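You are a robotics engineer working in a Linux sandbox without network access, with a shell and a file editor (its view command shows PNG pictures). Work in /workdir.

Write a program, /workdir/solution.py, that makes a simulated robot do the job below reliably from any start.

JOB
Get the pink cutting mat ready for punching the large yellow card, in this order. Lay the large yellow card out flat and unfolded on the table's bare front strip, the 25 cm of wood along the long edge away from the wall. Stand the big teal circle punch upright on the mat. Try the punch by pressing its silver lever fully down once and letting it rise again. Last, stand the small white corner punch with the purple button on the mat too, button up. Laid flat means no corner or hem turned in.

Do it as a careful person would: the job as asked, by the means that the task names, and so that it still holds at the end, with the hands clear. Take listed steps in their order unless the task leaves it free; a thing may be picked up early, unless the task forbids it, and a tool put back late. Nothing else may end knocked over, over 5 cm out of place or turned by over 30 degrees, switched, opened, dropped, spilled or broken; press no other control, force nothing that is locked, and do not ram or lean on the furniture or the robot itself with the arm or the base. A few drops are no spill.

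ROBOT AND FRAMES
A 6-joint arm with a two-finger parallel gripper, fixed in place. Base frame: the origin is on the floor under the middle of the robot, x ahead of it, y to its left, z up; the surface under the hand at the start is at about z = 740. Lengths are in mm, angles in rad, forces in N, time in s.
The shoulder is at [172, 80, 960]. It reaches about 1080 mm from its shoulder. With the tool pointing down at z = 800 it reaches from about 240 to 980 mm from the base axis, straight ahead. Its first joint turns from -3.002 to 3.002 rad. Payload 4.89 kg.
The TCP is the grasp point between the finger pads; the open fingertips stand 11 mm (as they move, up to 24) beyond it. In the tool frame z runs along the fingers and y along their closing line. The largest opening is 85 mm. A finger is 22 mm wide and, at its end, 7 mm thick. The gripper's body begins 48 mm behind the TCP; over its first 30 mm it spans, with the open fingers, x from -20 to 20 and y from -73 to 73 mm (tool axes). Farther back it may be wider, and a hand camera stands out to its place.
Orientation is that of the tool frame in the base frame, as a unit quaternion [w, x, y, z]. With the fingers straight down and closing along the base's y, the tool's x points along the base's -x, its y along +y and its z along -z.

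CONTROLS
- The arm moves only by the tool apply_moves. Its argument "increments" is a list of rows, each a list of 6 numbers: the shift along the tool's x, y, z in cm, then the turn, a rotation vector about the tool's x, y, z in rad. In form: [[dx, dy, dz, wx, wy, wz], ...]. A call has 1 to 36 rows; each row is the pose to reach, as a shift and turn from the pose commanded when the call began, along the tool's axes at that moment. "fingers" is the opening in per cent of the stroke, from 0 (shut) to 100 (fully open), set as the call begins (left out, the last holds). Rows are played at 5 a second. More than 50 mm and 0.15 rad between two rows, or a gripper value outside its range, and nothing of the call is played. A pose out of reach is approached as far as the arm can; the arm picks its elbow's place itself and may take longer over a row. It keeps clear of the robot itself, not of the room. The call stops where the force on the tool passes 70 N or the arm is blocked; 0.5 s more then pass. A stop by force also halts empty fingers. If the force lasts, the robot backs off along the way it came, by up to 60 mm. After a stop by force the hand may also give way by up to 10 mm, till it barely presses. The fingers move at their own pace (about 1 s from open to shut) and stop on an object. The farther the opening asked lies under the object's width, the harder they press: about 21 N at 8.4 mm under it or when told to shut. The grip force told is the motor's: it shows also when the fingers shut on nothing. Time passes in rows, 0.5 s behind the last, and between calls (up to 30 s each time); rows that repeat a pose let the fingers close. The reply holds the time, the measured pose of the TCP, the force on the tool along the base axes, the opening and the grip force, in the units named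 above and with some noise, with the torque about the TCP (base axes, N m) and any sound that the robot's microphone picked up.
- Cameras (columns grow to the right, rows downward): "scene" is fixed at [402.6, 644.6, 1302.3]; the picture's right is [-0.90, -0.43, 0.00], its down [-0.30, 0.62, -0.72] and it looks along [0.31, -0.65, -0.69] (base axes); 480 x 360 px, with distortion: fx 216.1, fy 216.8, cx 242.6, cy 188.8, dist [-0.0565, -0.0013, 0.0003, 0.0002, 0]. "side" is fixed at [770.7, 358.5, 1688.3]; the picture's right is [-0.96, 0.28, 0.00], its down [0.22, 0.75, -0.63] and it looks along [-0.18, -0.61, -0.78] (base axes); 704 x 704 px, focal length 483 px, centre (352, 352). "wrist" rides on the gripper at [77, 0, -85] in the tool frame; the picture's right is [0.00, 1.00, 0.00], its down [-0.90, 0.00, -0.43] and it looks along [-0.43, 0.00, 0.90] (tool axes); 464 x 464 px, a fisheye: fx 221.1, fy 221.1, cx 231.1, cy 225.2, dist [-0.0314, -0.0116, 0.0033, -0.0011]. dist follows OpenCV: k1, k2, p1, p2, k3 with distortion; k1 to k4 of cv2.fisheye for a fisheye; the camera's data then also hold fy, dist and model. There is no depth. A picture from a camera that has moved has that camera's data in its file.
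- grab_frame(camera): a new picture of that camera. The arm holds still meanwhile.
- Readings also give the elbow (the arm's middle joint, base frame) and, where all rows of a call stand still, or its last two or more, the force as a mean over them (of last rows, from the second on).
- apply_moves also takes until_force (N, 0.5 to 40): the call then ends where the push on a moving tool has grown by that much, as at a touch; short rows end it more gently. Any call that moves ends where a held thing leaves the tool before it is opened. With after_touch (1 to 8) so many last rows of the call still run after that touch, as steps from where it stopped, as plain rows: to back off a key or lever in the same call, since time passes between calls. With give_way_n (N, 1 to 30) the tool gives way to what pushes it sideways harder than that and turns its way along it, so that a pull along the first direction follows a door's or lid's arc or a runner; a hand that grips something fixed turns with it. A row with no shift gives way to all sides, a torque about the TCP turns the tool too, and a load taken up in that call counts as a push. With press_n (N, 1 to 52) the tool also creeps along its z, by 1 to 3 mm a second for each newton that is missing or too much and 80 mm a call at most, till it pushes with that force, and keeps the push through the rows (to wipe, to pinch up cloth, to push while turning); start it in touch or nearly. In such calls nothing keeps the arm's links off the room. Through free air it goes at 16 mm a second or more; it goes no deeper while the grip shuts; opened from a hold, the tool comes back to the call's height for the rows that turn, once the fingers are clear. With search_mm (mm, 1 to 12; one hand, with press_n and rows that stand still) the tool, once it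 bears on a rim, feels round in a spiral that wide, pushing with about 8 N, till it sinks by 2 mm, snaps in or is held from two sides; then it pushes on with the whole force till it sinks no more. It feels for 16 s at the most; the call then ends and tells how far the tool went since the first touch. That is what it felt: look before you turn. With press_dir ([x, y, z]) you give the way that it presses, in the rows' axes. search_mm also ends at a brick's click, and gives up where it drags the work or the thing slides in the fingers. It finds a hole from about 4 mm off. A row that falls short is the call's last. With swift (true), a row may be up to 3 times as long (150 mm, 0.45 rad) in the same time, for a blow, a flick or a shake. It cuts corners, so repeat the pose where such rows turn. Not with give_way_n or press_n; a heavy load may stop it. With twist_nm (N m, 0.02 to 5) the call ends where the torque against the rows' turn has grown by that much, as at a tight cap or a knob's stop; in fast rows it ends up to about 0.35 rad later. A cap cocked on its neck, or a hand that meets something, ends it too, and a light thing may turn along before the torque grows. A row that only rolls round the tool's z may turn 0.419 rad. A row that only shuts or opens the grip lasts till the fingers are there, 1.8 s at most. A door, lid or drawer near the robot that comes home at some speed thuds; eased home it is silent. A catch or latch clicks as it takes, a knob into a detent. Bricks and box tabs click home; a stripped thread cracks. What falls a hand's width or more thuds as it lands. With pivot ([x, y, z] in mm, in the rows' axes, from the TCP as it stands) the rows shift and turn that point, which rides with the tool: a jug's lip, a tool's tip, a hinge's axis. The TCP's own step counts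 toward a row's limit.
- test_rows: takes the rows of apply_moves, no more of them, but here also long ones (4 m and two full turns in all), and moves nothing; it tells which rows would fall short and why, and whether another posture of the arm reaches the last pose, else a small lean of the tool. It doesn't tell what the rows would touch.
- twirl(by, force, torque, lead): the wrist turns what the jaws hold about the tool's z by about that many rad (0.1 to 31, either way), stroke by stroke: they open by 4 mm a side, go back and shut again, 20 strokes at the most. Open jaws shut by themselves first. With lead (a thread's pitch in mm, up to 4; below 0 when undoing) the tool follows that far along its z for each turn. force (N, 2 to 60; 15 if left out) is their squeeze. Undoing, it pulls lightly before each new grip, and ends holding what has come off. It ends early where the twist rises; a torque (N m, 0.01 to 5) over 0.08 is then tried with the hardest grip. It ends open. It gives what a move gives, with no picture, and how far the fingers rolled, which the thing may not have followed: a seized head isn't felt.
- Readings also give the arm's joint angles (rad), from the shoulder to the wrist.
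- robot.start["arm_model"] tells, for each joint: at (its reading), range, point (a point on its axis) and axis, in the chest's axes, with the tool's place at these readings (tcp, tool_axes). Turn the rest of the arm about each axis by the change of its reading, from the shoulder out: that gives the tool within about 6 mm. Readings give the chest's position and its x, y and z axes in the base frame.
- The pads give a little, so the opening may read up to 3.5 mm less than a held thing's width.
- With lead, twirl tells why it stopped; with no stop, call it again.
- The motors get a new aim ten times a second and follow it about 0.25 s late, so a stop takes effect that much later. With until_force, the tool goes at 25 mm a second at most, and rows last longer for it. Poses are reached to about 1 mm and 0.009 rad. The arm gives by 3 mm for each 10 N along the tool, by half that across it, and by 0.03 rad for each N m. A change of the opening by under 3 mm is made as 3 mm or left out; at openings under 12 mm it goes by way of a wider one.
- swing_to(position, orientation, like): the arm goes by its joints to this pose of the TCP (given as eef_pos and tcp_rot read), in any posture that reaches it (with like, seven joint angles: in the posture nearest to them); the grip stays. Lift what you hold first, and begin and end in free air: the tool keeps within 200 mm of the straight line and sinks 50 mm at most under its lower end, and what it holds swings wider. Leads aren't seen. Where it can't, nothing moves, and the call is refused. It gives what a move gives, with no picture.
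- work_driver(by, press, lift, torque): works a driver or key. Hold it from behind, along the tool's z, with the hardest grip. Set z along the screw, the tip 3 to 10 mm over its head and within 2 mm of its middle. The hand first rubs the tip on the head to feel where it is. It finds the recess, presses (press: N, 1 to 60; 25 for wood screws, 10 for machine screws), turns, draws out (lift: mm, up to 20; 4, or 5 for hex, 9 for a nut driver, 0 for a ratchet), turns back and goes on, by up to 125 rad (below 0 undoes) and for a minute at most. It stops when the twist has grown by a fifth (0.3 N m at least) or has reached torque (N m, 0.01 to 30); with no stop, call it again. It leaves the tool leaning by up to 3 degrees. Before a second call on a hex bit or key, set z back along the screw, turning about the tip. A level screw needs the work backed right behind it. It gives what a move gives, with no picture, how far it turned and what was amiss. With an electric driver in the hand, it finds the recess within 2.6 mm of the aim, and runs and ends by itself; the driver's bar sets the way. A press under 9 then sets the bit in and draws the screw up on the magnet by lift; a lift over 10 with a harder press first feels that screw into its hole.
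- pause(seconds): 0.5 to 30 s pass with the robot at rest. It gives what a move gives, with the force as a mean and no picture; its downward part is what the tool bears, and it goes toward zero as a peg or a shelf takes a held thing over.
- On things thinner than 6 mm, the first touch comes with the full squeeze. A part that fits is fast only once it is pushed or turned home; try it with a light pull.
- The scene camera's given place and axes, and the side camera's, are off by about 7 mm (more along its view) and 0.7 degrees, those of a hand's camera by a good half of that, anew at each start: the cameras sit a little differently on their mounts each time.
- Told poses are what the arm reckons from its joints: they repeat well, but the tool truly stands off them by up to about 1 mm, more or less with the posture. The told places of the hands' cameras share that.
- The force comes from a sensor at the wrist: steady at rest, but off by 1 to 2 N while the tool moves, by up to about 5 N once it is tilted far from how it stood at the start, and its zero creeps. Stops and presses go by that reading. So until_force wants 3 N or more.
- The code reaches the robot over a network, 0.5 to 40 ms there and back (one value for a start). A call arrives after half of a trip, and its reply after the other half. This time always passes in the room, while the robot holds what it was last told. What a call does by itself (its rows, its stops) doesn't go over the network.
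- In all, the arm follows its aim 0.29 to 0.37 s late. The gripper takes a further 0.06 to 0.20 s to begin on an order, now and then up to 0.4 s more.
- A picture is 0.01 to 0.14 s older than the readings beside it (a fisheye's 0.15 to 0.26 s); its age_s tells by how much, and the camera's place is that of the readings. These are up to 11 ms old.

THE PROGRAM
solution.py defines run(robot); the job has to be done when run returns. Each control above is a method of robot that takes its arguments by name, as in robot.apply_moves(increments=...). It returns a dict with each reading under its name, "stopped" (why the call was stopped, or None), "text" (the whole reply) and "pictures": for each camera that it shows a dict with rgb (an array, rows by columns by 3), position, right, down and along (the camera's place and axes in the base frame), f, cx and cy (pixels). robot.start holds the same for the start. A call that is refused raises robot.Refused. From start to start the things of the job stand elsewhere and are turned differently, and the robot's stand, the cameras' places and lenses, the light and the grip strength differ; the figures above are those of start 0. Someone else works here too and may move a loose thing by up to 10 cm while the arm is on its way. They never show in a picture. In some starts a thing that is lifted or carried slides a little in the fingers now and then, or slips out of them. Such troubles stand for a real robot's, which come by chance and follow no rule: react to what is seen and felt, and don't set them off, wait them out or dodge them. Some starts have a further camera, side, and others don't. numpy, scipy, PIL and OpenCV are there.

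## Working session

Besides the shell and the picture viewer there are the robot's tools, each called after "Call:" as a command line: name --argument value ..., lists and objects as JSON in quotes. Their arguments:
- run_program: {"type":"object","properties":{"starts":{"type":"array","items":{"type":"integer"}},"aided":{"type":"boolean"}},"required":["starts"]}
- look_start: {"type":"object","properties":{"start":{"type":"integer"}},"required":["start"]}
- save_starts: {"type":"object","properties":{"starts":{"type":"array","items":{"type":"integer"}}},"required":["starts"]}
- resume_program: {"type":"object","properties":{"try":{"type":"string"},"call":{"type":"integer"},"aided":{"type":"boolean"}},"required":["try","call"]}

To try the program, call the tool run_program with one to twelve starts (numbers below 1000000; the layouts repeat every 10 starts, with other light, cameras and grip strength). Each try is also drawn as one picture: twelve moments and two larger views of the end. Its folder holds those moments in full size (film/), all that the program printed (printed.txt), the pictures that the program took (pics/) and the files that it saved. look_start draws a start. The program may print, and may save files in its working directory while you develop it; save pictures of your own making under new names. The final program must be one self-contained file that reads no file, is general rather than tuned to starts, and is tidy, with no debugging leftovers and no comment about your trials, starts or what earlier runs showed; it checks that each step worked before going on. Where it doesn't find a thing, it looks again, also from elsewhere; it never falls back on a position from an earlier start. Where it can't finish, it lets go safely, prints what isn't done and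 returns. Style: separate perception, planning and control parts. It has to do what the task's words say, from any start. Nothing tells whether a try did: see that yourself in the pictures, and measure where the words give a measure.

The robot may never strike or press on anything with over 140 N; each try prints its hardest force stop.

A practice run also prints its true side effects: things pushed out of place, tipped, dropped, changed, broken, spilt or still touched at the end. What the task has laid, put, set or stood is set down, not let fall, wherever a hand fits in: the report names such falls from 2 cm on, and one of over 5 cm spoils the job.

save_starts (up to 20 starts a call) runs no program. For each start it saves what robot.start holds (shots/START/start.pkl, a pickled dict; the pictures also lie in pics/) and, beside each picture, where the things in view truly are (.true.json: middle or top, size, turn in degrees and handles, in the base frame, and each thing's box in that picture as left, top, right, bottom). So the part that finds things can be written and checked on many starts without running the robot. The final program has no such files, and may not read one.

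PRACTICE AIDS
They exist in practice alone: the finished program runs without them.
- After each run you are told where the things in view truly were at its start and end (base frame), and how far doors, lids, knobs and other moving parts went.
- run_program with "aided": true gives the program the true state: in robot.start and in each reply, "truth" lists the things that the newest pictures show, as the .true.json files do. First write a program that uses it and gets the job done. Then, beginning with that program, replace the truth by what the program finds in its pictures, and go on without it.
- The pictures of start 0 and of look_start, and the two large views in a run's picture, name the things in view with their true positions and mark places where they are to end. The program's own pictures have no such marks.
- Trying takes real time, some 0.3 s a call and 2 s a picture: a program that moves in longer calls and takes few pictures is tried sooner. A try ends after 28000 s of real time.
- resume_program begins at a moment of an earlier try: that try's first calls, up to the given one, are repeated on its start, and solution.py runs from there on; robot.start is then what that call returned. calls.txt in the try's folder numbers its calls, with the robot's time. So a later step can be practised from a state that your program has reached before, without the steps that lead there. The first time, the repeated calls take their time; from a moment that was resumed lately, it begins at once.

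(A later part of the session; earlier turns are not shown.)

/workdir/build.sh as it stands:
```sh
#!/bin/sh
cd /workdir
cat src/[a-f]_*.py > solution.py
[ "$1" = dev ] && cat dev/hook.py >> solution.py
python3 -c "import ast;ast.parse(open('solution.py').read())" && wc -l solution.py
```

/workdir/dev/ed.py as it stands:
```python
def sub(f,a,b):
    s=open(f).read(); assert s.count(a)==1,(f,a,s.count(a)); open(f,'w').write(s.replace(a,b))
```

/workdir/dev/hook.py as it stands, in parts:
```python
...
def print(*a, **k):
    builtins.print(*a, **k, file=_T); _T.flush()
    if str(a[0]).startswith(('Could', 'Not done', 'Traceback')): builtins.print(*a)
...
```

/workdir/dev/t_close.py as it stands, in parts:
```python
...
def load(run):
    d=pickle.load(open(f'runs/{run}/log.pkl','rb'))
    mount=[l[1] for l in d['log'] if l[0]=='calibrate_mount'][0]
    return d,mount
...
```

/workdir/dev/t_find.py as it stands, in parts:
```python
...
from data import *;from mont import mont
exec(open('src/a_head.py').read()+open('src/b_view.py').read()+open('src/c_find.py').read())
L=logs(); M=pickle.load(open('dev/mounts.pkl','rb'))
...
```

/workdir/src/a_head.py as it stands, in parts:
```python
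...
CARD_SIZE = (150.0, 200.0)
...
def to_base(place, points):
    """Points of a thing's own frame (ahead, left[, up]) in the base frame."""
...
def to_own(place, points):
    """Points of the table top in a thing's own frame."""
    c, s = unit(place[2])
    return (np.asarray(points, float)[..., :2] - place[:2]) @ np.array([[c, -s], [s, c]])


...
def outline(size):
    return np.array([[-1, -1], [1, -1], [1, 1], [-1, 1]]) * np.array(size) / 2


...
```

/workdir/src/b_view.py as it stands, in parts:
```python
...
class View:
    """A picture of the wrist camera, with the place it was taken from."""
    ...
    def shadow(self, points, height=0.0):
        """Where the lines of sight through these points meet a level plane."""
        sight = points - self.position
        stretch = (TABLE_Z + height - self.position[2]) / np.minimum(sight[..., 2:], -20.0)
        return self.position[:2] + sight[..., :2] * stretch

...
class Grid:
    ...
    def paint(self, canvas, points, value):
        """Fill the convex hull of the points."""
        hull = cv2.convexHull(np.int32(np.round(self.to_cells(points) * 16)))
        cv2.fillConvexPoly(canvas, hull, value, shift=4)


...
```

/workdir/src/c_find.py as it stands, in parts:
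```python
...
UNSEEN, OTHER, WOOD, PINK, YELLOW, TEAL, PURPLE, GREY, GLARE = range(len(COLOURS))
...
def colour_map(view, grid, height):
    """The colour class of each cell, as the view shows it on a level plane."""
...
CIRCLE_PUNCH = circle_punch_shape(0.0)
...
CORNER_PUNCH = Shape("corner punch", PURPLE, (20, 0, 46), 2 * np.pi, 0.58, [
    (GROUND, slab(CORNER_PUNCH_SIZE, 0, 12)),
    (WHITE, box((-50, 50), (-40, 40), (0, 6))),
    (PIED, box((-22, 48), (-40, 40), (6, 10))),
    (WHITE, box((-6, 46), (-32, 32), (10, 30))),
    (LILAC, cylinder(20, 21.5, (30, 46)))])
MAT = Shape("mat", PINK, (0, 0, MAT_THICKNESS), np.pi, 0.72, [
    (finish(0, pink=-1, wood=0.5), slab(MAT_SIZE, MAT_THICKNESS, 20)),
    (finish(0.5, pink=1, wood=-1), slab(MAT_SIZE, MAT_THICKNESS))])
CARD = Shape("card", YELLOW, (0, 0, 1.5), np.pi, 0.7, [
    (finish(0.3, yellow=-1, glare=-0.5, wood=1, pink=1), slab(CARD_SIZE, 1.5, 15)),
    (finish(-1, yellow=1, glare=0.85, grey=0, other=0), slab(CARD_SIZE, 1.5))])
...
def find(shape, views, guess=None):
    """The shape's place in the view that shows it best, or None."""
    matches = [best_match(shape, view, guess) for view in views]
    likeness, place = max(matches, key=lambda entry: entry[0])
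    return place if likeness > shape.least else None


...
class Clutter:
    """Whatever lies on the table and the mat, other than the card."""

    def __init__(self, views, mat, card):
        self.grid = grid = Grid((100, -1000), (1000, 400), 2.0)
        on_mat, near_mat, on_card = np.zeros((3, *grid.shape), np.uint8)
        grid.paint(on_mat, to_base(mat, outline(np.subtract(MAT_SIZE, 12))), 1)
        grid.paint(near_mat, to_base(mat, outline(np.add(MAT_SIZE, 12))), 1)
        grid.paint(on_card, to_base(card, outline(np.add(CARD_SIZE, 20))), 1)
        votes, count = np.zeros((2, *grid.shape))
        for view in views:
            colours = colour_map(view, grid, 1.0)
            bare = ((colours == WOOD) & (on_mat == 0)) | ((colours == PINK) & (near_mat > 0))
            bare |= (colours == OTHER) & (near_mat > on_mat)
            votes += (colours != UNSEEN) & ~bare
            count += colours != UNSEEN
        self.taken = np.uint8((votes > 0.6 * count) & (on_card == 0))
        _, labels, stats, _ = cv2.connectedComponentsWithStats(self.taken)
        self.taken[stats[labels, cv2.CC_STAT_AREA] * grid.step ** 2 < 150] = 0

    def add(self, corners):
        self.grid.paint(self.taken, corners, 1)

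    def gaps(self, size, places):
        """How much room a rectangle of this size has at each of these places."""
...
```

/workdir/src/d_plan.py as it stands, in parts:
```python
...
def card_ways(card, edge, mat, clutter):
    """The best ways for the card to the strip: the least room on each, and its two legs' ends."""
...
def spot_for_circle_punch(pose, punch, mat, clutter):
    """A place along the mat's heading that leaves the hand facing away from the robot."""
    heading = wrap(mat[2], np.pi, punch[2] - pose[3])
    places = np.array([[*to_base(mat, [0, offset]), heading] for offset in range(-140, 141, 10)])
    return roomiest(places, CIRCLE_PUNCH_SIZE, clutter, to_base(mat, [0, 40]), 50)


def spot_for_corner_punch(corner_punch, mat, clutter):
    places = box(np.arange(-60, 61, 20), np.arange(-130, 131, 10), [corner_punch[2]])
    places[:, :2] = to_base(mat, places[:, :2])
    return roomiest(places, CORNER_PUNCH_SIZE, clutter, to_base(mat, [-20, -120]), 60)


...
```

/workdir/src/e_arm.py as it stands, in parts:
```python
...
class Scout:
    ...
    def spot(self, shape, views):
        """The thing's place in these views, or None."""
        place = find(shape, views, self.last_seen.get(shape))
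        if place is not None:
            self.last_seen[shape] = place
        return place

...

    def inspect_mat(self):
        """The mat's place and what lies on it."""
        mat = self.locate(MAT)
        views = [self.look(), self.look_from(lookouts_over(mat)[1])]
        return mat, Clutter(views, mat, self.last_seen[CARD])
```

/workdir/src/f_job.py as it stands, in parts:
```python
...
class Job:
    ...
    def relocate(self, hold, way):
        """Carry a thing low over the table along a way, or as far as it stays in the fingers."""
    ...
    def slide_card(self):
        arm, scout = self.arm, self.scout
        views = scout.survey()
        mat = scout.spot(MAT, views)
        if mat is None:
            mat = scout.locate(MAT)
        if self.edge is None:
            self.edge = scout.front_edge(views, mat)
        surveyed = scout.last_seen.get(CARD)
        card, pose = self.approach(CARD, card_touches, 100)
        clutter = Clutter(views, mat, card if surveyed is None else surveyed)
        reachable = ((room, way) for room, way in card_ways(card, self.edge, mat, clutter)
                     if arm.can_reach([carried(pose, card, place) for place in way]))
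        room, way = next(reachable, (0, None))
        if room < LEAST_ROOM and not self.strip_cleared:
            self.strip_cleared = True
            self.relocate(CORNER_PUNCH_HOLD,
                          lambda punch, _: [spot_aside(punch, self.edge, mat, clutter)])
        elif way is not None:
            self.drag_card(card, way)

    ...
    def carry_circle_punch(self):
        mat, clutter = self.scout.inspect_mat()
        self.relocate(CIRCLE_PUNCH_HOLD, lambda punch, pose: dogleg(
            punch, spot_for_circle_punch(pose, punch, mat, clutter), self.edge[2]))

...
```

View /workdir/m.png

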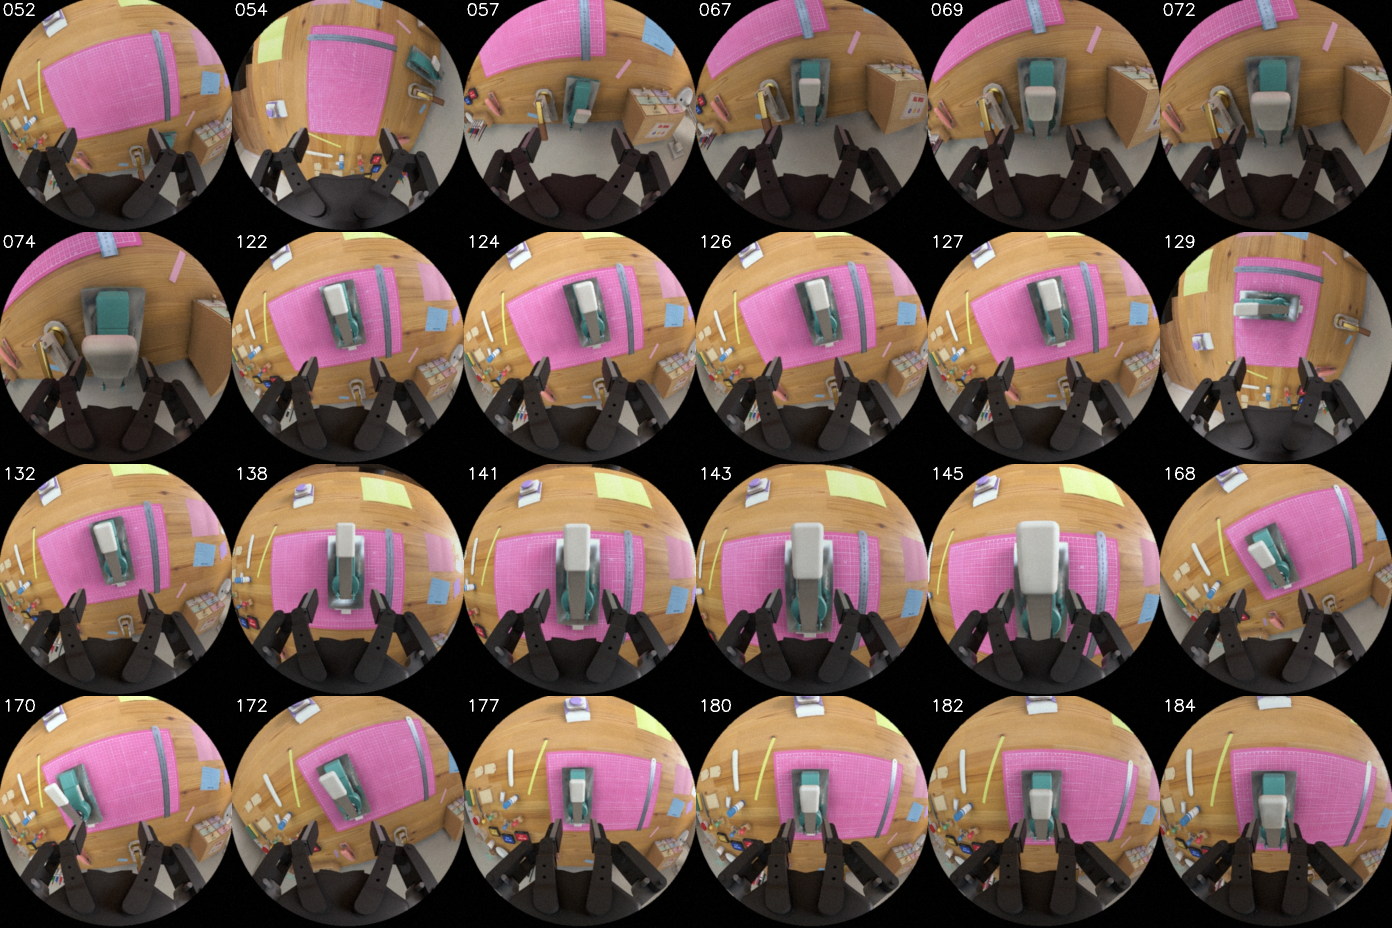

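```bash
cd /workdir && grep -n "\.add(" src/*.py | grep -v np.add; cat > /tmp/e.py <<'E'
import sys; sys.path.insert(0,'dev')
from ed import sub
c='src/c_find.py'
sub(c,'''    """Whatever lies on the table and the mat, other than the card."""

    def __init__(self, views, mat, card):
''','''    """Whatever lies on the table and the mat, other than the thing that is to be moved."""

    def __init__(self, views, mat, shape, place):
''')
sub(c,'on_mat, near_mat, on_card = np.zeros((3, *grid.shape), np.uint8)','on_mat, near_mat = np.zeros((2, *grid.shape), np.uint8)')
sub(c,'''        grid.paint(on_card, to_base(card, outline(np.add(CARD_SIZE, 20))), 1)
''','')
sub(c,'''            colours = colour_map(view, grid, 1.0)
''','''            colours = colour_map(view, grid, 1.0)
            if place is not None:
                for part in shape.parts:
                    grid.paint(colours, view.shadow(to_base(place, part), 1.0), UNSEEN)
''')
sub(c,'np.uint8((votes > 0.6 * count) & (on_card == 0))','np.uint8(votes > 0.6 * count)')
sub(c,'''    def add(self, corners):
        self.grid.paint(self.taken, corners, 1)

''','')
e='src/e_arm.py'
sub(e,'''    def inspect_mat(self):
        """The mat's place and what lies on it."""
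''','''    def inspect_mat(self, shape):
        """The mat's place and what lies on it, other than this thing."""
''')
sub(e,'Clutter(views, mat, self.last_seen[CARD])','Clutter(views, mat, shape, self.spot(shape, views))')
f='src/f_job.py'
sub(f,'Clutter(views, mat, card if surveyed is None else surveyed)','Clutter(views, mat, CARD, card if surveyed is None else surveyed)')
sub(f,'''inspect_mat()
        self.relocate(CIRCLE''','''inspect_mat(CIRCLE_PUNCH)
        self.relocate(CIRCLE''')
sub(f,'''inspect_mat()
        self.relocate(CORNER''','''inspect_mat(CORNER_PUNCH)
        self.relocate(CORNER''')
E
python3 /tmp/e.py; ./build.sh; cat > dev/t_cl.py <<'E'
import sys,glob; sys.path.insert(0,'dev')
from t_close import *
SH={s.name:s for s in (MAT,CARD,CIRCLE_PUNCH,CORNER_PUNCH)}
for run in sorted(glob.glob('runs/025*')):
    run=run.split('/')[-1]; d,m=load(run); L=d['log']
    V=lambda k:View(d['views'][k]['pic'],d['views'][k]['pose'],d['views'][k]['gap'],m)
    last={}; out=[]
    for l in L:
        if l[0]=='find':
            if l[4]>SH[l[1]].least: last[l[1]]=l[5]
            if l[1]=='mat': km=l[2]
            if l[1]=='card' and len(l[2])>1: sv=l[5]
        if l[0]=='find_front_edge': edge=l[1]
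        if l[0]=='card_ways':
            w=card_ways(last['card'],edge,last['mat'],Clutter([V(k) for k in km],last['mat'],CARD,sv))[0]
            out.append('card %.0f/%.0f %s/%s'%(w[0],l[1][0][0],w[1][1][:2].round(),l[1][0][1][1][:2].round()))
        if l[0] in('spot_for_circle_punch','spot_for_corner_punch'):
            sh=CIRCLE_PUNCH if 'circle' in l[0] else CORNER_PUNCH
            vs=[V(km[-1]+1),V(km[-1]+2)]; p=last[sh.name]; cl=Clutter(vs,last['mat'],sh,find(sh,vs,p))
            new=spot_for_circle_punch(np.array([0,0,0,p[2]-l[1][2]]),p,last['mat'],cl) if sh is CIRCLE_PUNCH else spot_for_corner_punch(p,last['mat'],cl)
            out.append('%s %s/%s'%(sh.name[:3],to_own(last['mat'],new).round(),to_own(last['mat'],l[1]).round()))
    print(run,' | '.join(out))
E
python3 dev/t_cl.py
```

```text
1049 solution.py
025_start410 card 42/42 [ 355. -261.]/[ 355. -261.] | cir [-0. 40.]/[-0. 40.] | cor [ -20. -130.]/[ -20. -130.]
025_start421 card 65/65 [ 353. -252.]/[ 353. -252.] | cir [ 0. 40.]/[ 0. 40.] | cor [  -0. -130.]/[  -0. -130.]
025_start432 card 27/27 [ 405. -220.]/[ 405. -220.] | cir [ 0. 40.]/[ 0. 40.] | cor [ -20. -130.]/[ -20. -130.]
025_start443 card 0/0 [ 307. -171.]/[ 307. -171.] | card 64/64 [ 307. -251.]/[ 307. -251.] | cir [ 0. 40.]/[ 0. 40.] | cir [ 0. 40.]/[ 0. 40.] | cor [ -20. -120.]/[ -20. -120.]
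025_start454 card 52/52 [ 406. -251.]/[ 406. -251.] | cir [ 0. 40.]/[ 0. 40.] | cor [ -20. -130.]/[ -20. -130.]
025_start465 card 8/8 [ 307. -201.]/[ 307. -201.] | card 66/66 [ 307. -201.]/[ 307. -201.] | cir [-0. 40.]/[-0. 40.] | cir [ 0. 40.]/[  0. -30.] | cor [-20.  90.]/[-20.  90.] | cor [-60.  90.]/[-60.  90.]
025_start476 card 46/46 [ 402. -300.]/[ 402. -300.] | cir [-0. 40.]/[-0. 40.] | cor [ -20. -130.]/[ -20. -130.]
025_start487 card 52/52 [ 405. -250.]/[ 405. -250.] | cir [-0. 40.]/[-0. 40.] | cor [ -20. -130.]/[ -20. -130.]
025_start498 card 31/31 [353.  -1.]/[353.  -1.] | cir [-0. 40.]/[-0. 40.] | cor [ -20. -120.]/[ -20. -120.] | cor [ -20. -120.]/[ -20. -120.]
025_start509 card 62/62 [ 306. -302.]/[ 306. -302.] | cir [ 0. 40.]/[ 0. 40.] | cor [ -20. -130.]/[ -20. -130.] | cor [ -20. -130.]/[ -20. -130.]
```

```bash
cd /workdir && ./build.sh && cp solution.py dev/solution_030.py && grep -c "development hook" solution.py; awk 'length>100' solution.py
```

```text
1049 solution.py
0
```

Call:
run_program --starts '[20130,21241,22352,23463,24574,25685,26796,27807,28918,29029]'

```text
start 20130: the program ran to its end; ended at 313 s after 168 calls; force stops 0; side effects: none; picture: runs/030_start20130/film.png
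truly, at the start (base frame, mm): perforated card middle [693.0, -304.0, 744.0], its own corners [[622.0, -201.0, 742.0], [614.0, -400.0, 742.0], [764.0, -406.0, 742.0], [772.0, -207.0, 742.0]], 100% lying open; table front strip top [360.0, -300.0, 740.0], turned -90.0 degrees; circle punch middle [997.0, -130.0, 781.0], turned -90.0 degrees; pink cutting mat top [700.0, -300.0, 742.0], turned -90.0 degrees; circle punch lever middle [1021.0, -130.0, 850.0], turned to -0.0 degrees (shut 0.0, open 24.0); corner rounder middle [301.0, -467.0, 755.0], turned 15.0 degrees; corner rounder button middle [295.0, -448.0, 779.0], slid to -0.0 (shut 0.0, open 8.0)
truly, at the end (base frame, mm): perforated card middle [353.0, -257.0, 742.0], its own corners [[279.0, -157.0, 740.0], [278.0, -357.0, 740.0], [428.0, -358.0, 740.0], [429.0, -158.0, 740.0]], 100% lying open; table front strip top [360.0, -300.0, 740.0], turned -90.0 degrees; circle punch middle [701.0, -259.0, 783.0], turned -90.0 degrees; pink cutting mat top [699.0, -299.0, 742.0], turned -90.0 degrees; circle punch lever middle [724.0, -259.0, 852.0], turned to -0.0 degrees (shut 0.0, open 24.0); corner rounder middle [677.0, -433.0, 757.0], turned 15.0 degrees; circle punch ram middle [668.0, -259.0, 779.0], slid to -0.0 (shut 0.0, open 4.0); punch drawer middle [642.0, -259.0, 750.0], slid to 0.0 (shut 0.0, open 92.0); corner rounder button middle [672.0, -413.0, 781.0], slid to -0.0 (shut 0.0, open 8.0); cutting mat middle [699.0, -299.0, 741.0], turned -90.0 degrees; steel ruler middle [700.0, -128.0, 742.0], turned 179.0 degrees; paper strip middle [600.0, -564.0, 740.0], its own corners [[502.0, -528.0, 740.0], [695.0, -610.0, 740.0], [699.0, -601.0, 740.0], [506.0, -519.0, 740.0]], 100% lying open; embosser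 upper die middle [985.0, -280.0, 767.0], slid to -0.0 (shut 0.0, open 4.0); embosser lever middle [1029.0, -280.0, 835.0], turned to -0.0 degrees (shut 0.0, open 28.0); glue stick cap middle [705.0, -665.0, 816.0], turned -90.0 degrees; seal embosser middle [1026.0, -280.0, 774.0], turned -90.0 degrees
truly, parts that move: circle punch lever turns from 0 (shut) to 24 (open) degrees: -0 at the start, -0 to 24 on the way, -0 at the end; corner rounder button slides from 0 (shut) to 8 (open) mm: -0 at the start, -0 to -0 on the way, -0 at the end; circle punch ram slides from 0 (shut) to 4 (open) mm: -0 at the start, -0 to 4 on the way, -0 at the end; embosser lever turns from 0 (shut) to 28 (open) degrees: -0 at the start, -0 to -0 on the way, -0 at the end; punch drawer slides from 0 (shut) to 92 (open) mm: 0 at the start, 0 to 0 on the way, 0 at the end; embosser upper die slides from 0 (shut) to 4 (open) mm: -0 at the start, -0 to -0 on the way, -0 at the end; stars drawer slides from 0 (shut) to 100 (open) mm: 0 at the start, 0 to 0 on the way, 0 at the end; tags drawer slides from 0 (shut) to 100 (open) mm: 0 at the start, 0 to 0 on the way, 0 at the end

start 21241: the program ran to its end; ended at 311 s after 169 calls; force stops 0; side effects: none; picture: runs/030_start21241/film.png
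truly, at the start (base frame, mm): perforated card middle [693.0, -254.0, 744.0], its own corners [[622.0, -151.0, 742.0], [614.0, -350.0, 742.0], [764.0, -356.0, 742.0], [772.0, -157.0, 742.0]], 100% lying open; table front strip top [360.0, -250.0, 740.0], turned -90.0 degrees; circle punch middle [1014.0, -89.0, 781.0], turned -110.0 degrees; pink cutting mat top [700.0, -250.0, 742.0], turned -90.0 degrees; circle punch lever middle [1035.0, -97.0, 850.0], turned to -0.0 degrees (shut 0.0, open 24.0); corner rounder middle [345.0, -605.0, 755.0], turned 164.0 degrees; corner rounder button middle [339.0, -624.0, 779.0], slid to -0.0 (shut 0.0, open 8.0); paper folding stick middle [585.0, -625.0, 743.0], turned -4.0 degrees; paper strip middle [600.0, -514.0, 740.0], its own corners [[502.0, -478.0, 740.0], [695.0, -560.0, 740.0], [699.0, -551.0, 740.0], [506.0, -469.0, 740.0]], 100% lying open; glue stick cap middle [705.0, -615.0, 816.0], turned -90.0 degrees; wooden gift tag middle [565.0, -750.0, 741.0], turned -96.0 degrees
truly, at the end (base frame, mm): perforated card middle [353.0, -249.0, 742.0], its own corners [[278.0, -149.0, 740.0], [278.0, -349.0, 740.0], [428.0, -349.0, 740.0], [428.0, -149.0, 740.0]], 100% lying open; table front strip top [360.0, -250.0, 740.0], turned -90.0 degrees; circle punch middle [703.0, -208.0, 783.0], turned -90.0 degrees; pink cutting mat top [700.0, -249.0, 742.0], turned -90.0 degrees; circle punch lever middle [726.0, -208.0, 852.0], turned to -0.0 degrees (shut 0.0, open 24.0); corner rounder middle [680.0, -376.0, 757.0], turned 164.0 degrees; circle punch ram middle [671.0, -208.0, 779.0], slid to -0.0 (shut 0.0, open 4.0); punch drawer middle [645.0, -208.0, 750.0], slid to 0.0 (shut 0.0, open 92.0); cutting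 mat middle [700.0, -249.0, 741.0], turned -90.0 degrees; corner rounder button middle [674.0, -395.0, 781.0], slid to -0.0 (shut 0.0, open 8.0); steel ruler middle [701.0, -77.0, 742.0], turned 179.0 degrees; embosser upper die middle [985.0, -230.0, 767.0], slid to -0.0 (shut 0.0, open 4.0); paper strip middle [600.0, -514.0, 740.0], its own corners [[502.0, -478.0, 740.0], [695.0, -560.0, 740.0], [699.0, -551.0, 740.0], [506.0, -469.0, 740.0]], 100% lying open; embosser lever middle [1029.0, -230.0, 835.0], turned to -0.0 degrees (shut 0.0, open 28.0); glue stick cap middle [705.0, -615.0, 816.0], turned -90.0 degrees; seal embosser middle [1026.0, -230.0, 774.0], turned -90.0 degrees
truly, parts that move: circle punch lever turns from 0 (shut) to 24 (open) degrees: -0 at the start, -0 to 24 on the way, -0 at the end; corner rounder button slides from 0 (shut) to 8 (open) mm: -0 at the start, -0 to -0 on the way, -0 at the end; embosser lever turns from 0 (shut) to 28 (open) degrees: -0 at the start, -0 to -0 on the way, -0 at the end; embosser upper die slides from 0 (shut) to 4 (open) mm: -0 at the start, -0 to -0 on the way, -0 at the end; circle punch ram slides from 0 (shut) to 4 (open) mm: -0 at the start, -0 to 4 on the way, -0 at the end; punch drawer slides from 0 (shut) to 92 (open) mm: 0 at the start, 0 to 0 on the way, 0 at the end; stars drawer slides from 0 (shut) to 100 (open) mm: 0 at the start, 0 to 0 on the way, 0 at the end; tags drawer slides from 0 (shut) to 100 (open) mm: 0 at the start, 0 to 0 on the way, 0 at the end

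start 22352: the program ran to its end; ended at 314 s after 182 calls; force stops 0; side effects: none; picture: runs/030_start22352/film.png
truly, at the start (base frame, mm): perforated card middle [743.0, -304.0, 744.0], its own corners [[672.0, -201.0, 742.0], [664.0, -401.0, 742.0], [814.0, -407.0, 742.0], [822.0, -207.0, 742.0]], 100% lying open; table front strip top [410.0, -300.0, 740.0], turned -90.0 degrees; circle punch middle [1047.0, -130.0, 781.0], turned -90.0 degrees; pink cutting mat top [750.0, -300.0, 742.0], turned -90.0 degrees; circle punch lever middle [1071.0, -130.0, 850.0], turned to -0.0 degrees (shut 0.0, open 24.0); corner rounder middle [505.0, -441.0, 755.0], turned -16.0 degrees; corner rounder button middle [511.0, -422.0, 779.0], slid to -0.0 (shut 0.0, open 8.0)
truly, at the end (base frame, mm): perforated card middle [401.0, -219.0, 742.0], its own corners [[326.0, -118.0, 740.0], [326.0, -318.0, 740.0], [476.0, -319.0, 740.0], [476.0, -119.0, 740.0]], 100% lying open; table front strip top [410.0, -300.0, 740.0], turned -90.0 degrees; circle punch middle [753.0, -259.0, 783.0], turned -90.0 degrees; pink cutting mat top [749.0, -300.0, 742.0], turned -90.0 degrees; circle punch lever middle [776.0, -259.0, 852.0], turned to -0.0 degrees (shut 0.0, open 24.0); corner rounder middle [728.0, -433.0, 757.0], turned 29.0 degrees; circle punch ram middle [720.0, -259.0, 779.0], slid to -0.0 (shut 0.0, open 4.0); punch drawer middle [694.0, -259.0, 750.0], slid to 0.0 (shut 0.0, open 92.0); corner rounder button middle [719.0, -416.0, 781.0], slid to -0.0 (shut 0.0, open 8.0); cutting mat middle [749.0, -300.0, 741.0], turned -90.0 degrees; steel ruler middle [750.0, -129.0, 742.0], turned 179.0 degrees; paper strip middle [650.0,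 -564.0, 740.0], its own corners [[552.0, -528.0, 740.0], [745.0, -610.0, 740.0], [749.0, -601.0, 740.0], [555.0, -519.0, 740.0]], 100% lying open; embosser upper die middle [1035.0, -280.0, 767.0], slid to -0.0 (shut 0.0, open 4.0); embosser lever middle [1079.0, -280.0, 835.0], turned to -0.0 degrees (shut 0.0, open 28.0); glue stick cap middle [755.0, -665.0, 816.0], turned -90.0 degrees; paper scrap middle [945.0, -15.0, 741.0], its own corners [[910.0, -1.0, 740.0], [973.0, -41.0, 742.0], [980.0, -29.0, 742.0], [917.0, 11.0, 740.0]], 100% lying open
truly, parts that move: circle punch lever turns from 0 (shut) to 24 (open) degrees: -0 at the start, -0 to 24 on the way, -0 at the end; corner rounder button slides from 0 (shut) to 8 (open) mm: -0 at the start, -0 to -0 on the way, -0 at the end; circle punch ram slides from 0 (shut) to 4 (open) mm: -0 at the start, -0 to 4 on the way, -0 at the end; punch drawer slides from 0 (shut) to 92 (open) mm: 0 at the start, 0 to 0 on the way, 0 at the end; embosser lever turns from 0 (shut) to 28 (open) degrees: -0 at the start, -0 to -0 on the way, -0 at the end; embosser upper die slides from 0 (shut) to 4 (open) mm: -0 at the start, -0 to -0 on the way, -0 at the end; stars drawer slides from 0 (shut) to 100 (open) mm: 0 at the start, 0 to 0 on the way, 0 at the end; tags drawer slides from 0 (shut) to 100 (open) mm: 0 at the start, 0 to 0 on the way, 0 at the end

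start 23463: the program ran to its end; ended at 426 s after 228 calls; force stops 0; side effects: none; picture: runs/030_start23463/film.png
truly, at the start (base frame, mm): perforated card middle [643.0, -254.0, 744.0], its own corners [[572.0, -151.0, 742.0], [564.0, -351.0, 742.0], [714.0, -357.0, 742.0], [722.0, -157.0, 742.0]], 100% lying open; table front strip top [310.0, -250.0, 740.0], turned -90.0 degrees; circle punch middle [965.0, -65.0, 781.0], turned 2.0 degrees; pink cutting mat top [650.0, -250.0, 742.0], turned -90.0 degrees; circle punch lever middle [964.0, -41.0, 850.0], turned to -0.0 degrees (shut 0.0, open 24.0); corner rounder middle [363.0, -334.0, 755.0], turned 98.0 degrees; corner rounder button middle [343.0, -337.0, 779.0], slid to -0.0 (shut 0.0, open 8.0); cutting mat middle [650.0, -250.0, 741.0], turned -90.0 degrees
truly, at the end (base frame, mm): perforated card middle [303.0, -253.0, 742.0], its own corners [[228.0, -154.0, 740.0], [228.0, -353.0, 740.0], [378.0, -353.0, 740.0], [378.0, -153.0, 740.0]], 100% lying open; table front strip top [310.0, -250.0, 740.0], turned -90.0 degrees; circle punch middle [652.0, -202.0, 783.0], turned -88.0 degrees; pink cutting mat top [652.0, -251.0, 742.0], turned -90.0 degrees; circle punch lever middle [675.0, -201.0, 852.0], turned to -0.0 degrees (shut 0.0, open 24.0); corner rounder middle [634.0, -370.0, 757.0], turned 98.0 degrees; circle punch ram middle [619.0, -203.0, 779.0], slid to -0.0 (shut 0.0, open 4.0); corner rounder button middle [615.0, -372.0, 781.0], slid to -0.0 (shut 0.0, open 8.0); cutting mat middle [652.0, -251.0, 741.0], turned -90.0 degrees; punch drawer middle [593.0, -204.0, 750.0], slid to 0.0 (shut 0.0, open 92.0); steel ruler middle [653.0, -80.0,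 742.0], turned 179.0 degrees; embosser upper die middle [935.0, -230.0, 767.0], slid to -0.0 (shut 0.0, open 4.0); embosser lever middle [979.0, -230.0, 835.0], turned to -0.0 degrees (shut 0.0, open 28.0); paper strip middle [550.0, -514.0, 740.0], its own corners [[452.0, -478.0, 740.0], [645.0, -560.0, 740.0], [649.0, -551.0, 740.0], [455.0, -469.0, 740.0]], 100% lying open; seal embosser middle [976.0, -230.0, 774.0], turned -90.0 degrees; glue stick cap middle [655.0, -615.0, 816.0], turned -90.0 degrees
truly, parts that move: circle punch lever turns from 0 (shut) to 24 (open) degrees: -0 at the start, -0 to 24 on the way, -0 at the end; corner rounder button slides from 0 (shut) to 8 (open) mm: -0 at the start, -0 to -0 on the way, -0 at the end; embosser lever turns from 0 (shut) to 28 (open) degrees: -0 at the start, -0 to -0 on the way, -0 at the end; embosser upper die slides from 0 (shut) to 4 (open) mm: -0 at the start, -0 to -0 on the way, -0 at the end; circle punch ram slides from 0 (shut) to 4 (open) mm: -0 at the start, -0 to 4 on the way, -0 at the end; punch drawer slides from 0 (shut) to 92 (open) mm: 0 at the start, 0 to 0 on the way, 0 at the end; stars drawer slides from 0 (shut) to 100 (open) mm: 0 at the start, 0 to 0 on the way, 0 at the end; stapler arm turns from 0 (shut) to 10 (open) degrees: -0 at the start, -0 to -0 on the way, -0 at the end

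start 24574: the program ran to its end; ended at 326 s after 171 calls; force stops 0; side effects: none; picture: runs/030_start24574/film.png
truly, at the start (base frame, mm): perforated card middle [743.0, -254.0, 744.0], its own corners [[672.0, -151.0, 742.0], [664.0, -350.0, 742.0], [814.0, -356.0, 742.0], [822.0, -157.0, 742.0]], 100% lying open; table front strip top [410.0, -250.0, 740.0], turned -90.0 degrees; circle punch middle [1047.0, -80.0, 781.0], turned -90.0 degrees; pink cutting mat top [750.0, -250.0, 742.0], turned -90.0 degrees; circle punch lever middle [1071.0, -80.0, 850.0], turned to -0.0 degrees (shut 0.0, open 24.0); corner rounder middle [346.0, -607.0, 755.0], turned -32.0 degrees; corner rounder button middle [356.0, -590.0, 779.0], slid to -0.0 (shut 0.0, open 8.0); paper strip middle [650.0, -514.0, 740.0], its own corners [[552.0, -478.0, 740.0], [745.0, -560.0, 740.0], [749.0, -551.0, 740.0], [556.0, -469.0, 740.0]], 100% lying open
truly, at the end (base frame, mm): perforated card middle [402.0, -250.0, 742.0], its own corners [[327.0, -151.0, 740.0], [328.0, -350.0, 740.0], [478.0, -349.0, 740.0], [477.0, -150.0, 740.0]], 100% lying open; table front strip top [410.0, -250.0, 740.0], turned -90.0 degrees; circle punch middle [754.0, -211.0, 783.0], turned -90.0 degrees; pink cutting mat top [749.0, -250.0, 742.0], turned -90.0 degrees; circle punch lever middle [777.0, -211.0, 852.0], turned to -0.0 degrees (shut 0.0, open 24.0); corner rounder middle [727.0, -381.0, 757.0], turned -31.0 degrees; circle punch ram middle [721.0, -210.0, 779.0], slid to -0.0 (shut 0.0, open 4.0); punch drawer middle [695.0, -210.0, 750.0], slid to 0.0 (shut 0.0, open 92.0); corner rounder button middle [737.0, -364.0, 781.0], slid to -0.0 (shut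 0.0, open 8.0); cutting mat middle [749.0, -250.0, 741.0], turned -90.0 degrees; steel ruler middle [750.0, -79.0, 742.0], turned 179.0 degrees; paper strip middle [650.0, -514.0, 740.0], its own corners [[552.0, -478.0, 740.0], [745.0, -560.0, 740.0], [749.0, -551.0, 740.0], [556.0, -469.0, 740.0]], 100% lying open; embosser upper die middle [1035.0, -230.0, 767.0], slid to -0.0 (shut 0.0, open 4.0); embosser lever middle [1079.0, -230.0, 835.0], turned to -0.0 degrees (shut 0.0, open 28.0); glue stick cap middle [755.0, -615.0, 816.0], turned -90.0 degrees; seal embosser middle [1076.0, -230.0, 774.0], turned -90.0 degrees
truly, parts that move: circle punch lever turns from 0 (shut) to 24 (open) degrees: -0 at the start, -0 to 24 on the way, -0 at the end; corner rounder button slides from 0 (shut) to 8 (open) mm: -0 at the start, -0 to -0 on the way, -0 at the end; embosser lever turns from 0 (shut) to 28 (open) degrees: -0 at the start, -0 to -0 on the way, -0 at the end; circle punch ram slides from 0 (shut) to 4 (open) mm: -0 at the start, -0 to 4 on the way, -0 at the end; embosser upper die slides from 0 (shut) to 4 (open) mm: -0 at the start, -0 to -0 on the way, -0 at the end; punch drawer slides from 0 (shut) to 92 (open) mm: 0 at the start, 0 to 0 on the way, 0 at the end; stars drawer slides from 0 (shut) to 100 (open) mm: 0 at the start, 0 to 0 on the way, 0 at the end; tags drawer slides from 0 (shut) to 100 (open) mm: 0 at the start, 0 to 0 on the way, 0 at the end

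start 25685: the program ran to its end; ended at 421 s after 223 calls; force stops 0; side effects: none; picture: runs/030_start25685/film.png
truly, at the start (base frame, mm): perforated card middle [643.0, -204.0, 744.0], its own corners [[572.0, -101.0, 742.0], [564.0, -301.0, 742.0], [714.0, -307.0, 742.0], [722.0, -107.0, 742.0]], 100% lying open; table front strip top [310.0, -200.0, 740.0], turned -90.0 degrees; circle punch middle [945.0, -29.0, 781.0], turned -180.0 degrees; pink cutting mat top [650.0, -200.0, 742.0], turned -90.0 degrees; circle punch lever middle [945.0, -52.0, 850.0], turned to -0.0 degrees (shut 0.0, open 24.0); corner rounder middle [341.0, -359.0, 755.0], turned -76.0 degrees; steel ruler middle [651.0, -29.0, 742.0], turned 179.0 degrees; cutting mat middle [650.0, -200.0, 741.0], turned -90.0 degrees
truly, at the end (base frame, mm): perforated card middle [305.0, -198.0, 742.0], its own corners [[230.0, -98.0, 740.0], [229.0, -298.0, 740.0], [379.0, -299.0, 740.0], [380.0, -99.0, 740.0]], 100% lying open; table front strip top [310.0, -200.0, 740.0], turned -90.0 degrees; circle punch middle [656.0, -158.0, 783.0], turned 89.0 degrees; pink cutting mat top [653.0, -198.0, 742.0], turned -90.0 degrees; circle punch lever middle [632.0, -157.0, 852.0], turned to -0.0 degrees (shut 0.0, open 24.0); corner rounder middle [632.0, -316.0, 757.0], turned -76.0 degrees; circle punch ram middle [688.0, -158.0, 779.0], slid to -0.0 (shut 0.0, open 4.0); corner rounder button middle [652.0, -311.0, 781.0], slid to -0.0 (shut 0.0, open 8.0); cutting mat middle [653.0, -198.0, 741.0], turned -90.0 degrees; punch drawer middle [714.0, -159.0, 750.0], slid to 0.0 (shut 0.0, open 92.0); steel ruler middle [654.0, -27.0, 742.0], turned 179.0 degrees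; embosser upper die middle [935.0, -180.0, 767.0], slid to -0.0 (shut 0.0, open 4.0); embosser lever middle [979.0, -180.0, 835.0], turned to -0.0 degrees (shut 0.0, open 28.0); paper strip middle [550.0, -464.0, 740.0], its own corners [[452.0, -428.0, 740.0], [645.0, -510.0, 740.0], [649.0, -501.0, 740.0], [455.0, -419.0, 740.0]], 100% lying open; seal embosser middle [976.0, -180.0, 774.0], turned -90.0 degrees; glue stick cap middle [655.0, -565.0, 816.0], turned -90.0 degrees
truly, parts that move: circle punch lever turns from 0 (shut) to 24 (open) degrees: -0 at the start, -0 to 24 on the way, -0 at the end; corner rounder button slides from 0 (shut) to 8 (open) mm: -0 at the start, -0 to -0 on the way, -0 at the end; embosser lever turns from 0 (shut) to 28 (open) degrees: -0 at the start, -0 to -0 on the way, -0 at the end; embosser upper die slides from 0 (shut) to 4 (open) mm: -0 at the start, -0 to -0 on the way, -0 at the end; circle punch ram slides from 0 (shut) to 4 (open) mm: -0 at the start, -0 to 4 on the way, -0 at the end; stapler arm turns from 0 (shut) to 10 (open) degrees: -0 at the start, -0 to -0 on the way, -0 at the end; punch drawer slides from 0 (shut) to 92 (open) mm: 0 at the start, 0 to 0 on the way, 0 at the end; stars drawer slides from 0 (shut) to 100 (open) mm: 0 at the start, 0 to 0 on the way, 0 at the end

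start 26796: the program ran to its end; ended at 308 s after 168 calls; force stops 0; side effects: none; picture: runs/030_start26796/film.png
truly, at the start (base frame, mm): perforated card middle [743.0, -304.0, 744.0], its own corners [[672.0, -201.0, 742.0], [664.0, -400.0, 742.0], [814.0, -406.0, 742.0], [822.0, -207.0, 742.0]], 100% lying open; table front strip top [410.0, -300.0, 740.0], turned -90.0 degrees; circle punch middle [1047.0, -130.0, 781.0], turned -90.0 degrees; pink cutting mat top [750.0, -300.0, 742.0], turned -90.0 degrees; circle punch lever middle [1071.0, -130.0, 850.0], turned to -0.0 degrees (shut 0.0, open 24.0); corner rounder middle [460.0, -504.0, 755.0], turned -155.0 degrees; steel ruler middle [751.0, -129.0, 742.0], turned 179.0 degrees; perforated card middle [645.0, 135.0, 742.0], its own corners [[567.0, 232.0, 740.0], [574.0, 33.0, 740.0], [723.0, 38.0, 740.0], [716.0, 237.0, 740.0]], 100% lying open
truly, at the end (base frame, mm): perforated card middle [403.0, -298.0, 742.0], its own corners [[328.0, -199.0, 740.0], [329.0, -399.0, 740.0], [479.0, -398.0, 740.0], [478.0, -198.0, 740.0]], 100% lying open; table front strip top [410.0, -300.0, 740.0], turned -90.0 degrees; circle punch middle [752.0, -258.0, 783.0], turned -90.0 degrees; pink cutting mat top [749.0, -300.0, 742.0], turned -90.0 degrees; circle punch lever middle [776.0, -258.0, 852.0], turned to -0.0 degrees (shut 0.0, open 24.0); corner rounder middle [728.0, -428.0, 757.0], turned -154.0 degrees; circle punch ram middle [720.0, -258.0, 779.0], slid to -0.0 (shut 0.0, open 4.0); punch drawer middle [694.0, -258.0, 750.0], slid to 0.0 (shut 0.0, open 92.0); cutting mat middle [749.0, -300.0, 741.0], turned -90.0 degrees; corner rounder button middle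 [737.0, -446.0, 781.0], slid to -0.0 (shut 0.0, open 8.0); steel ruler middle [749.0, -128.0, 742.0], turned 179.0 degrees; paper strip middle [650.0, -564.0, 740.0], its own corners [[552.0, -528.0, 740.0], [745.0, -610.0, 740.0], [749.0, -601.0, 740.0], [556.0, -519.0, 740.0]], 100% lying open; embosser upper die middle [1035.0, -280.0, 767.0], slid to -0.0 (shut 0.0, open 4.0); embosser lever middle [1079.0, -280.0, 835.0], turned to -0.0 degrees (shut 0.0, open 28.0); glue stick cap middle [755.0, -665.0, 816.0], turned -90.0 degrees; paper scrap middle [945.0, -15.0, 741.0], its own corners [[910.0, -1.0, 740.0], [973.0, -41.0, 742.0], [980.0, -29.0, 742.0], [917.0, 11.0, 740.0]], 100% lying open
truly, parts that move: circle punch lever turns from 0 (shut) to 24 (open) degrees: -0 at the start, -0 to 24 on the way, -0 at the end; circle punch ram slides from 0 (shut) to 4 (open) mm: -0 at the start, -0 to 4 on the way, -0 at the end; punch drawer slides from 0 (shut) to 92 (open) mm: 0 at the start, 0 to 0 on the way, 0 at the end; embosser lever turns from 0 (shut) to 28 (open) degrees: -0 at the start, -0 to -0 on the way, -0 at the end; embosser upper die slides from 0 (shut) to 4 (open) mm: -0 at the start, -0 to -0 on the way, -0 at the end; stars drawer slides from 0 (shut) to 100 (open) mm: 0 at the start, 0 to 0 on the way, 0 at the end; corner rounder button slides from 0 (shut) to 8 (open) mm: -0 at the start, -0 to -0 on the way, -0 at the end; tags drawer slides from 0 (shut) to 100 (open) mm: 0 at the start, 0 to 0 on the way, 0 at the end

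start 27807: the program ran to its end; ended at 309 s after 168 calls; force stops 0; side effects: none; picture: runs/030_start27807/film.png
truly, at the start (base frame, mm): perforated card middle [743.0, -254.0, 744.0], its own corners [[672.0, -151.0, 742.0], [664.0, -350.0, 742.0], [814.0, -356.0, 742.0], [822.0, -157.0, 742.0]], 100% lying open; table front strip top [410.0, -250.0, 740.0], turned -90.0 degrees; circle punch middle [1052.0, -71.0, 781.0], turned -90.0 degrees; pink cutting mat top [750.0, -250.0, 742.0], turned -90.0 degrees; circle punch lever middle [1076.0, -71.0, 850.0], turned to -0.0 degrees (shut 0.0, open 24.0); corner rounder middle [375.0, -537.0, 755.0], turned -161.0 degrees; corner rounder button middle [382.0, -556.0, 779.0], slid to -0.0 (shut 0.0, open 8.0)
truly, at the end (base frame, mm): perforated card middle [403.0, -252.0, 742.0], its own corners [[329.0, -151.0, 740.0], [327.0, -351.0, 740.0], [477.0, -352.0, 740.0], [479.0, -153.0, 740.0]], 100% lying open; table front strip top [410.0, -250.0, 740.0], turned -90.0 degrees; circle punch middle [750.0, -211.0, 783.0], turned -90.0 degrees; pink cutting mat top [749.0, -250.0, 742.0], turned -90.0 degrees; circle punch lever middle [773.0, -211.0, 852.0], turned to -0.0 degrees (shut 0.0, open 24.0); corner rounder middle [728.0, -380.0, 757.0], turned -161.0 degrees; circle punch ram middle [717.0, -211.0, 779.0], slid to -0.0 (shut 0.0, open 4.0); punch drawer middle [691.0, -211.0, 750.0], slid to 0.0 (shut 0.0, open 92.0); cutting mat middle [749.0, -250.0, 741.0], turned -90.0 degrees; corner rounder button middle [734.0, -399.0, 781.0], slid to -0.0 (shut 0.0, open 8.0); steel ruler middle [749.0, -79.0, 742.0], turned 179.0 degrees; paper strip middle [650.0,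 -514.0, 740.0], its own corners [[552.0, -478.0, 740.0], [745.0, -560.0, 740.0], [749.0, -551.0, 740.0], [556.0, -469.0, 740.0]], 100% lying open; embosser upper die middle [1035.0, -230.0, 767.0], slid to -0.0 (shut 0.0, open 4.0); embosser lever middle [1079.0, -230.0, 835.0], turned to -0.0 degrees (shut 0.0, open 28.0); glue stick cap middle [755.0, -615.0, 816.0], turned -90.0 degrees; seal embosser middle [1076.0, -230.0, 774.0], turned -90.0 degrees
truly, parts that move: circle punch lever turns from 0 (shut) to 24 (open) degrees: -0 at the start, -0 to 24 on the way, -0 at the end; corner rounder button slides from 0 (shut) to 8 (open) mm: -0 at the start, -0 to -0 on the way, -0 at the end; embosser lever turns from 0 (shut) to 28 (open) degrees: -0 at the start, -0 to -0 on the way, -0 at the end; embosser upper die slides from 0 (shut) to 4 (open) mm: -0 at the start, -0 to -0 on the way, -0 at the end; circle punch ram slides from 0 (shut) to 4 (open) mm: -0 at the start, -0 to 4 on the way, -0 at the end; punch drawer slides from 0 (shut) to 92 (open) mm: 0 at the start, 0 to 0 on the way, 0 at the end; stars drawer slides from 0 (shut) to 100 (open) mm: 0 at the start, 0 to 0 on the way, 0 at the end; tags drawer slides from 0 (shut) to 100 (open) mm: 0 at the start, 0 to 0 on the way, 0 at the end

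start 28918: the program ran to its end; ended at 306 s after 172 calls; force stops 0; side effects: none; picture: runs/030_start28918/film.png
truly, at the start (base frame, mm): perforated card middle [693.0, -204.0, 744.0], its own corners [[622.0, -101.0, 742.0], [614.0, -301.0, 742.0], [764.0, -307.0, 742.0], [772.0, -107.0, 742.0]], 100% lying open; table front strip top [360.0, -200.0, 740.0], turned -90.0 degrees; circle punch middle [1023.0, -64.0, 781.0], turned 77.0 degrees; pink cutting mat top [700.0, -200.0, 742.0], turned -90.0 degrees; circle punch lever middle [1001.0, -59.0, 850.0], turned to -0.0 degrees (shut 0.0, open 24.0); corner rounder middle [389.0, -324.0, 755.0], turned 97.0 degrees; corner rounder button middle [369.0, -326.0, 779.0], slid to -0.0 (shut 0.0, open 8.0); cutting mat middle [700.0, -200.0, 741.0], turned -90.0 degrees
truly, at the end (base frame, mm): perforated card middle [353.0, -2.0, 742.0], its own corners [[277.0, 97.0, 740.0], [279.0, -103.0, 740.0], [429.0, -101.0, 740.0], [427.0, 98.0, 740.0]], 100% lying open; table front strip top [360.0, -200.0, 740.0], turned -90.0 degrees; circle punch middle [697.0, -160.0, 783.0], turned 90.0 degrees; pink cutting mat top [701.0, -200.0, 742.0], turned -90.0 degrees; circle punch lever middle [673.0, -160.0, 852.0], turned to -0.0 degrees (shut 0.0, open 24.0); corner rounder middle [682.0, -317.0, 757.0], turned 98.0 degrees; circle punch ram middle [729.0, -160.0, 779.0], slid to -0.0 (shut 0.0, open 4.0); corner rounder button middle [662.0, -319.0, 781.0], slid to -0.0 (shut 0.0, open 8.0); cutting mat middle [701.0, -200.0, 741.0], turned -90.0 degrees; punch drawer middle [755.0, -159.0, 750.0], slid to 0.0 (shut 0.0, open 92.0); steel ruler middle [701.0, -29.0, 742.0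], turned 179.0 degrees; embosser upper die middle [985.0, -180.0, 767.0], slid to -0.0 (shut 0.0, open 4.0); embosser lever middle [1029.0, -180.0, 835.0], turned to -0.0 degrees (shut 0.0, open 28.0); paper strip middle [600.0, -464.0, 740.0], its own corners [[502.0, -428.0, 740.0], [695.0, -510.0, 740.0], [699.0, -501.0, 740.0], [505.0, -419.0, 740.0]], 100% lying open; glue stick cap middle [705.0, -565.0, 816.0], turned -90.0 degrees; seal embosser middle [1026.0, -180.0, 774.0], turned -90.0 degrees
truly, parts that move: circle punch lever turns from 0 (shut) to 24 (open) degrees: -0 at the start, -0 to 24 on the way, -0 at the end; corner rounder button slides from 0 (shut) to 8 (open) mm: -0 at the start, -0 to -0 on the way, -0 at the end; embosser lever turns from 0 (shut) to 28 (open) degrees: -0 at the start, -0 to -0 on the way, -0 at the end; embosser upper die slides from 0 (shut) to 4 (open) mm: -0 at the start, -0 to -0 on the way, -0 at the end; circle punch ram slides from 0 (shut) to 4 (open) mm: -0 at the start, -0 to 4 on the way, -0 at the end; stapler arm turns from 0 (shut) to 10 (open) degrees: -0 at the start, -0 to -0 on the way, -0 at the end; stars drawer slides from 0 (shut) to 100 (open) mm: 0 at the start, 0 to 0 on the way, 0 at the end; punch drawer slides from 0 (shut) to 92 (open) mm: 0 at the start, 0 to 0 on the way, 0 at the end

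start 29029: the program ran to its end; ended at 417 s after 227 calls; force stops 0; side effects: none; picture: runs/030_start29029/film.png
truly, at the start (base frame, mm): perforated card middle [643.0, -304.0, 744.0], its own corners [[572.0, -201.0, 742.0], [564.0, -400.0, 742.0], [714.0, -406.0, 742.0], [722.0, -207.0, 742.0]], 100% lying open; table front strip top [310.0, -300.0, 740.0], turned -90.0 degrees; circle punch middle [951.0, -137.0, 781.0], turned -61.0 degrees; pink cutting mat top [650.0, -300.0, 742.0], turned -90.0 degrees; circle punch lever middle [972.0, -126.0, 850.0], turned to -0.0 degrees (shut 0.0, open 24.0); corner rounder middle [334.0, -814.0, 755.0], turned -155.0 degrees; perforated card middle [545.0, 135.0, 742.0], its own corners [[467.0, 232.0, 740.0], [474.0, 33.0, 740.0], [623.0, 38.0, 740.0], [616.0, 237.0, 740.0]], 100% lying open; steel ruler middle [651.0, -129.0, 742.0], turned 179.0 degrees
truly, at the end (base frame, mm): perforated card middle [305.0, -301.0, 742.0], its own corners [[231.0, -200.0, 740.0], [229.0, -400.0, 740.0], [379.0, -401.0, 740.0], [381.0, -201.0, 740.0]], 100% lying open; table front strip top [310.0, -300.0, 740.0], turned -90.0 degrees; circle punch middle [652.0, -259.0, 783.0], turned -90.0 degrees; pink cutting mat top [650.0, -299.0, 742.0], turned -90.0 degrees; circle punch lever middle [675.0, -259.0, 852.0], turned to -0.0 degrees (shut 0.0, open 24.0); corner rounder middle [628.0, -425.0, 757.0], turned -155.0 degrees; circle punch ram middle [619.0, -259.0, 779.0], slid to -0.0 (shut 0.0, open 4.0); punch drawer middle [594.0, -258.0, 750.0], slid to 0.0 (shut 0.0, open 92.0); cutting mat middle [650.0, -299.0, 741.0], turned -90.0 degrees; corner rounder button middle [636.0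, -443.0, 781.0], slid to -0.0 (shut 0.0, open 8.0); steel ruler middle [650.0, -127.0, 742.0], turned 179.0 degrees; embosser upper die middle [935.0, -280.0, 767.0], slid to -0.0 (shut 0.0, open 4.0); embosser lever middle [979.0, -280.0, 835.0], turned to -0.0 degrees (shut 0.0, open 28.0); paper strip middle [550.0, -564.0, 740.0], its own corners [[452.0, -528.0, 740.0], [645.0, -610.0, 740.0], [649.0, -601.0, 740.0], [456.0, -519.0, 740.0]], 100% lying open; seal embosser middle [976.0, -280.0, 774.0], turned -90.0 degrees; glue stick cap middle [655.0, -665.0, 816.0], turned -90.0 degrees
truly, parts that move: circle punch lever turns from 0 (shut) to 24 (open) degrees: -0 at the start, -0 to 24 on the way, -0 at the end; embosser lever turns from 0 (shut) to 28 (open) degrees: -0 at the start, -0 to -0 on the way, -0 at the end; circle punch ram slides from 0 (shut) to 4 (open) mm: -0 at the start, -0 to 4 on the way, -0 at the end; punch drawer slides from 0 (shut) to 92 (open) mm: 0 at the start, 0 to 0 on the way, 0 at the end; embosser upper die slides from 0 (shut) to 4 (open) mm: -0 at the start, -0 to -0 on the way, -0 at the end; stars drawer slides from 0 (shut) to 100 (open) mm: 0 at the start, 0 to 0 on the way, 0 at the end; corner rounder button slides from 0 (shut) to 8 (open) mm: -0 at the start, -0 to -0 on the way, -0 at the end; tags drawer slides from 0 (shut) to 100 (open) mm: 0 at the start, 0 to 0 on the way, 0 at the end
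The circle punch slipped or was held up on its way.
The circle punch slipped or was held up on its way.
```

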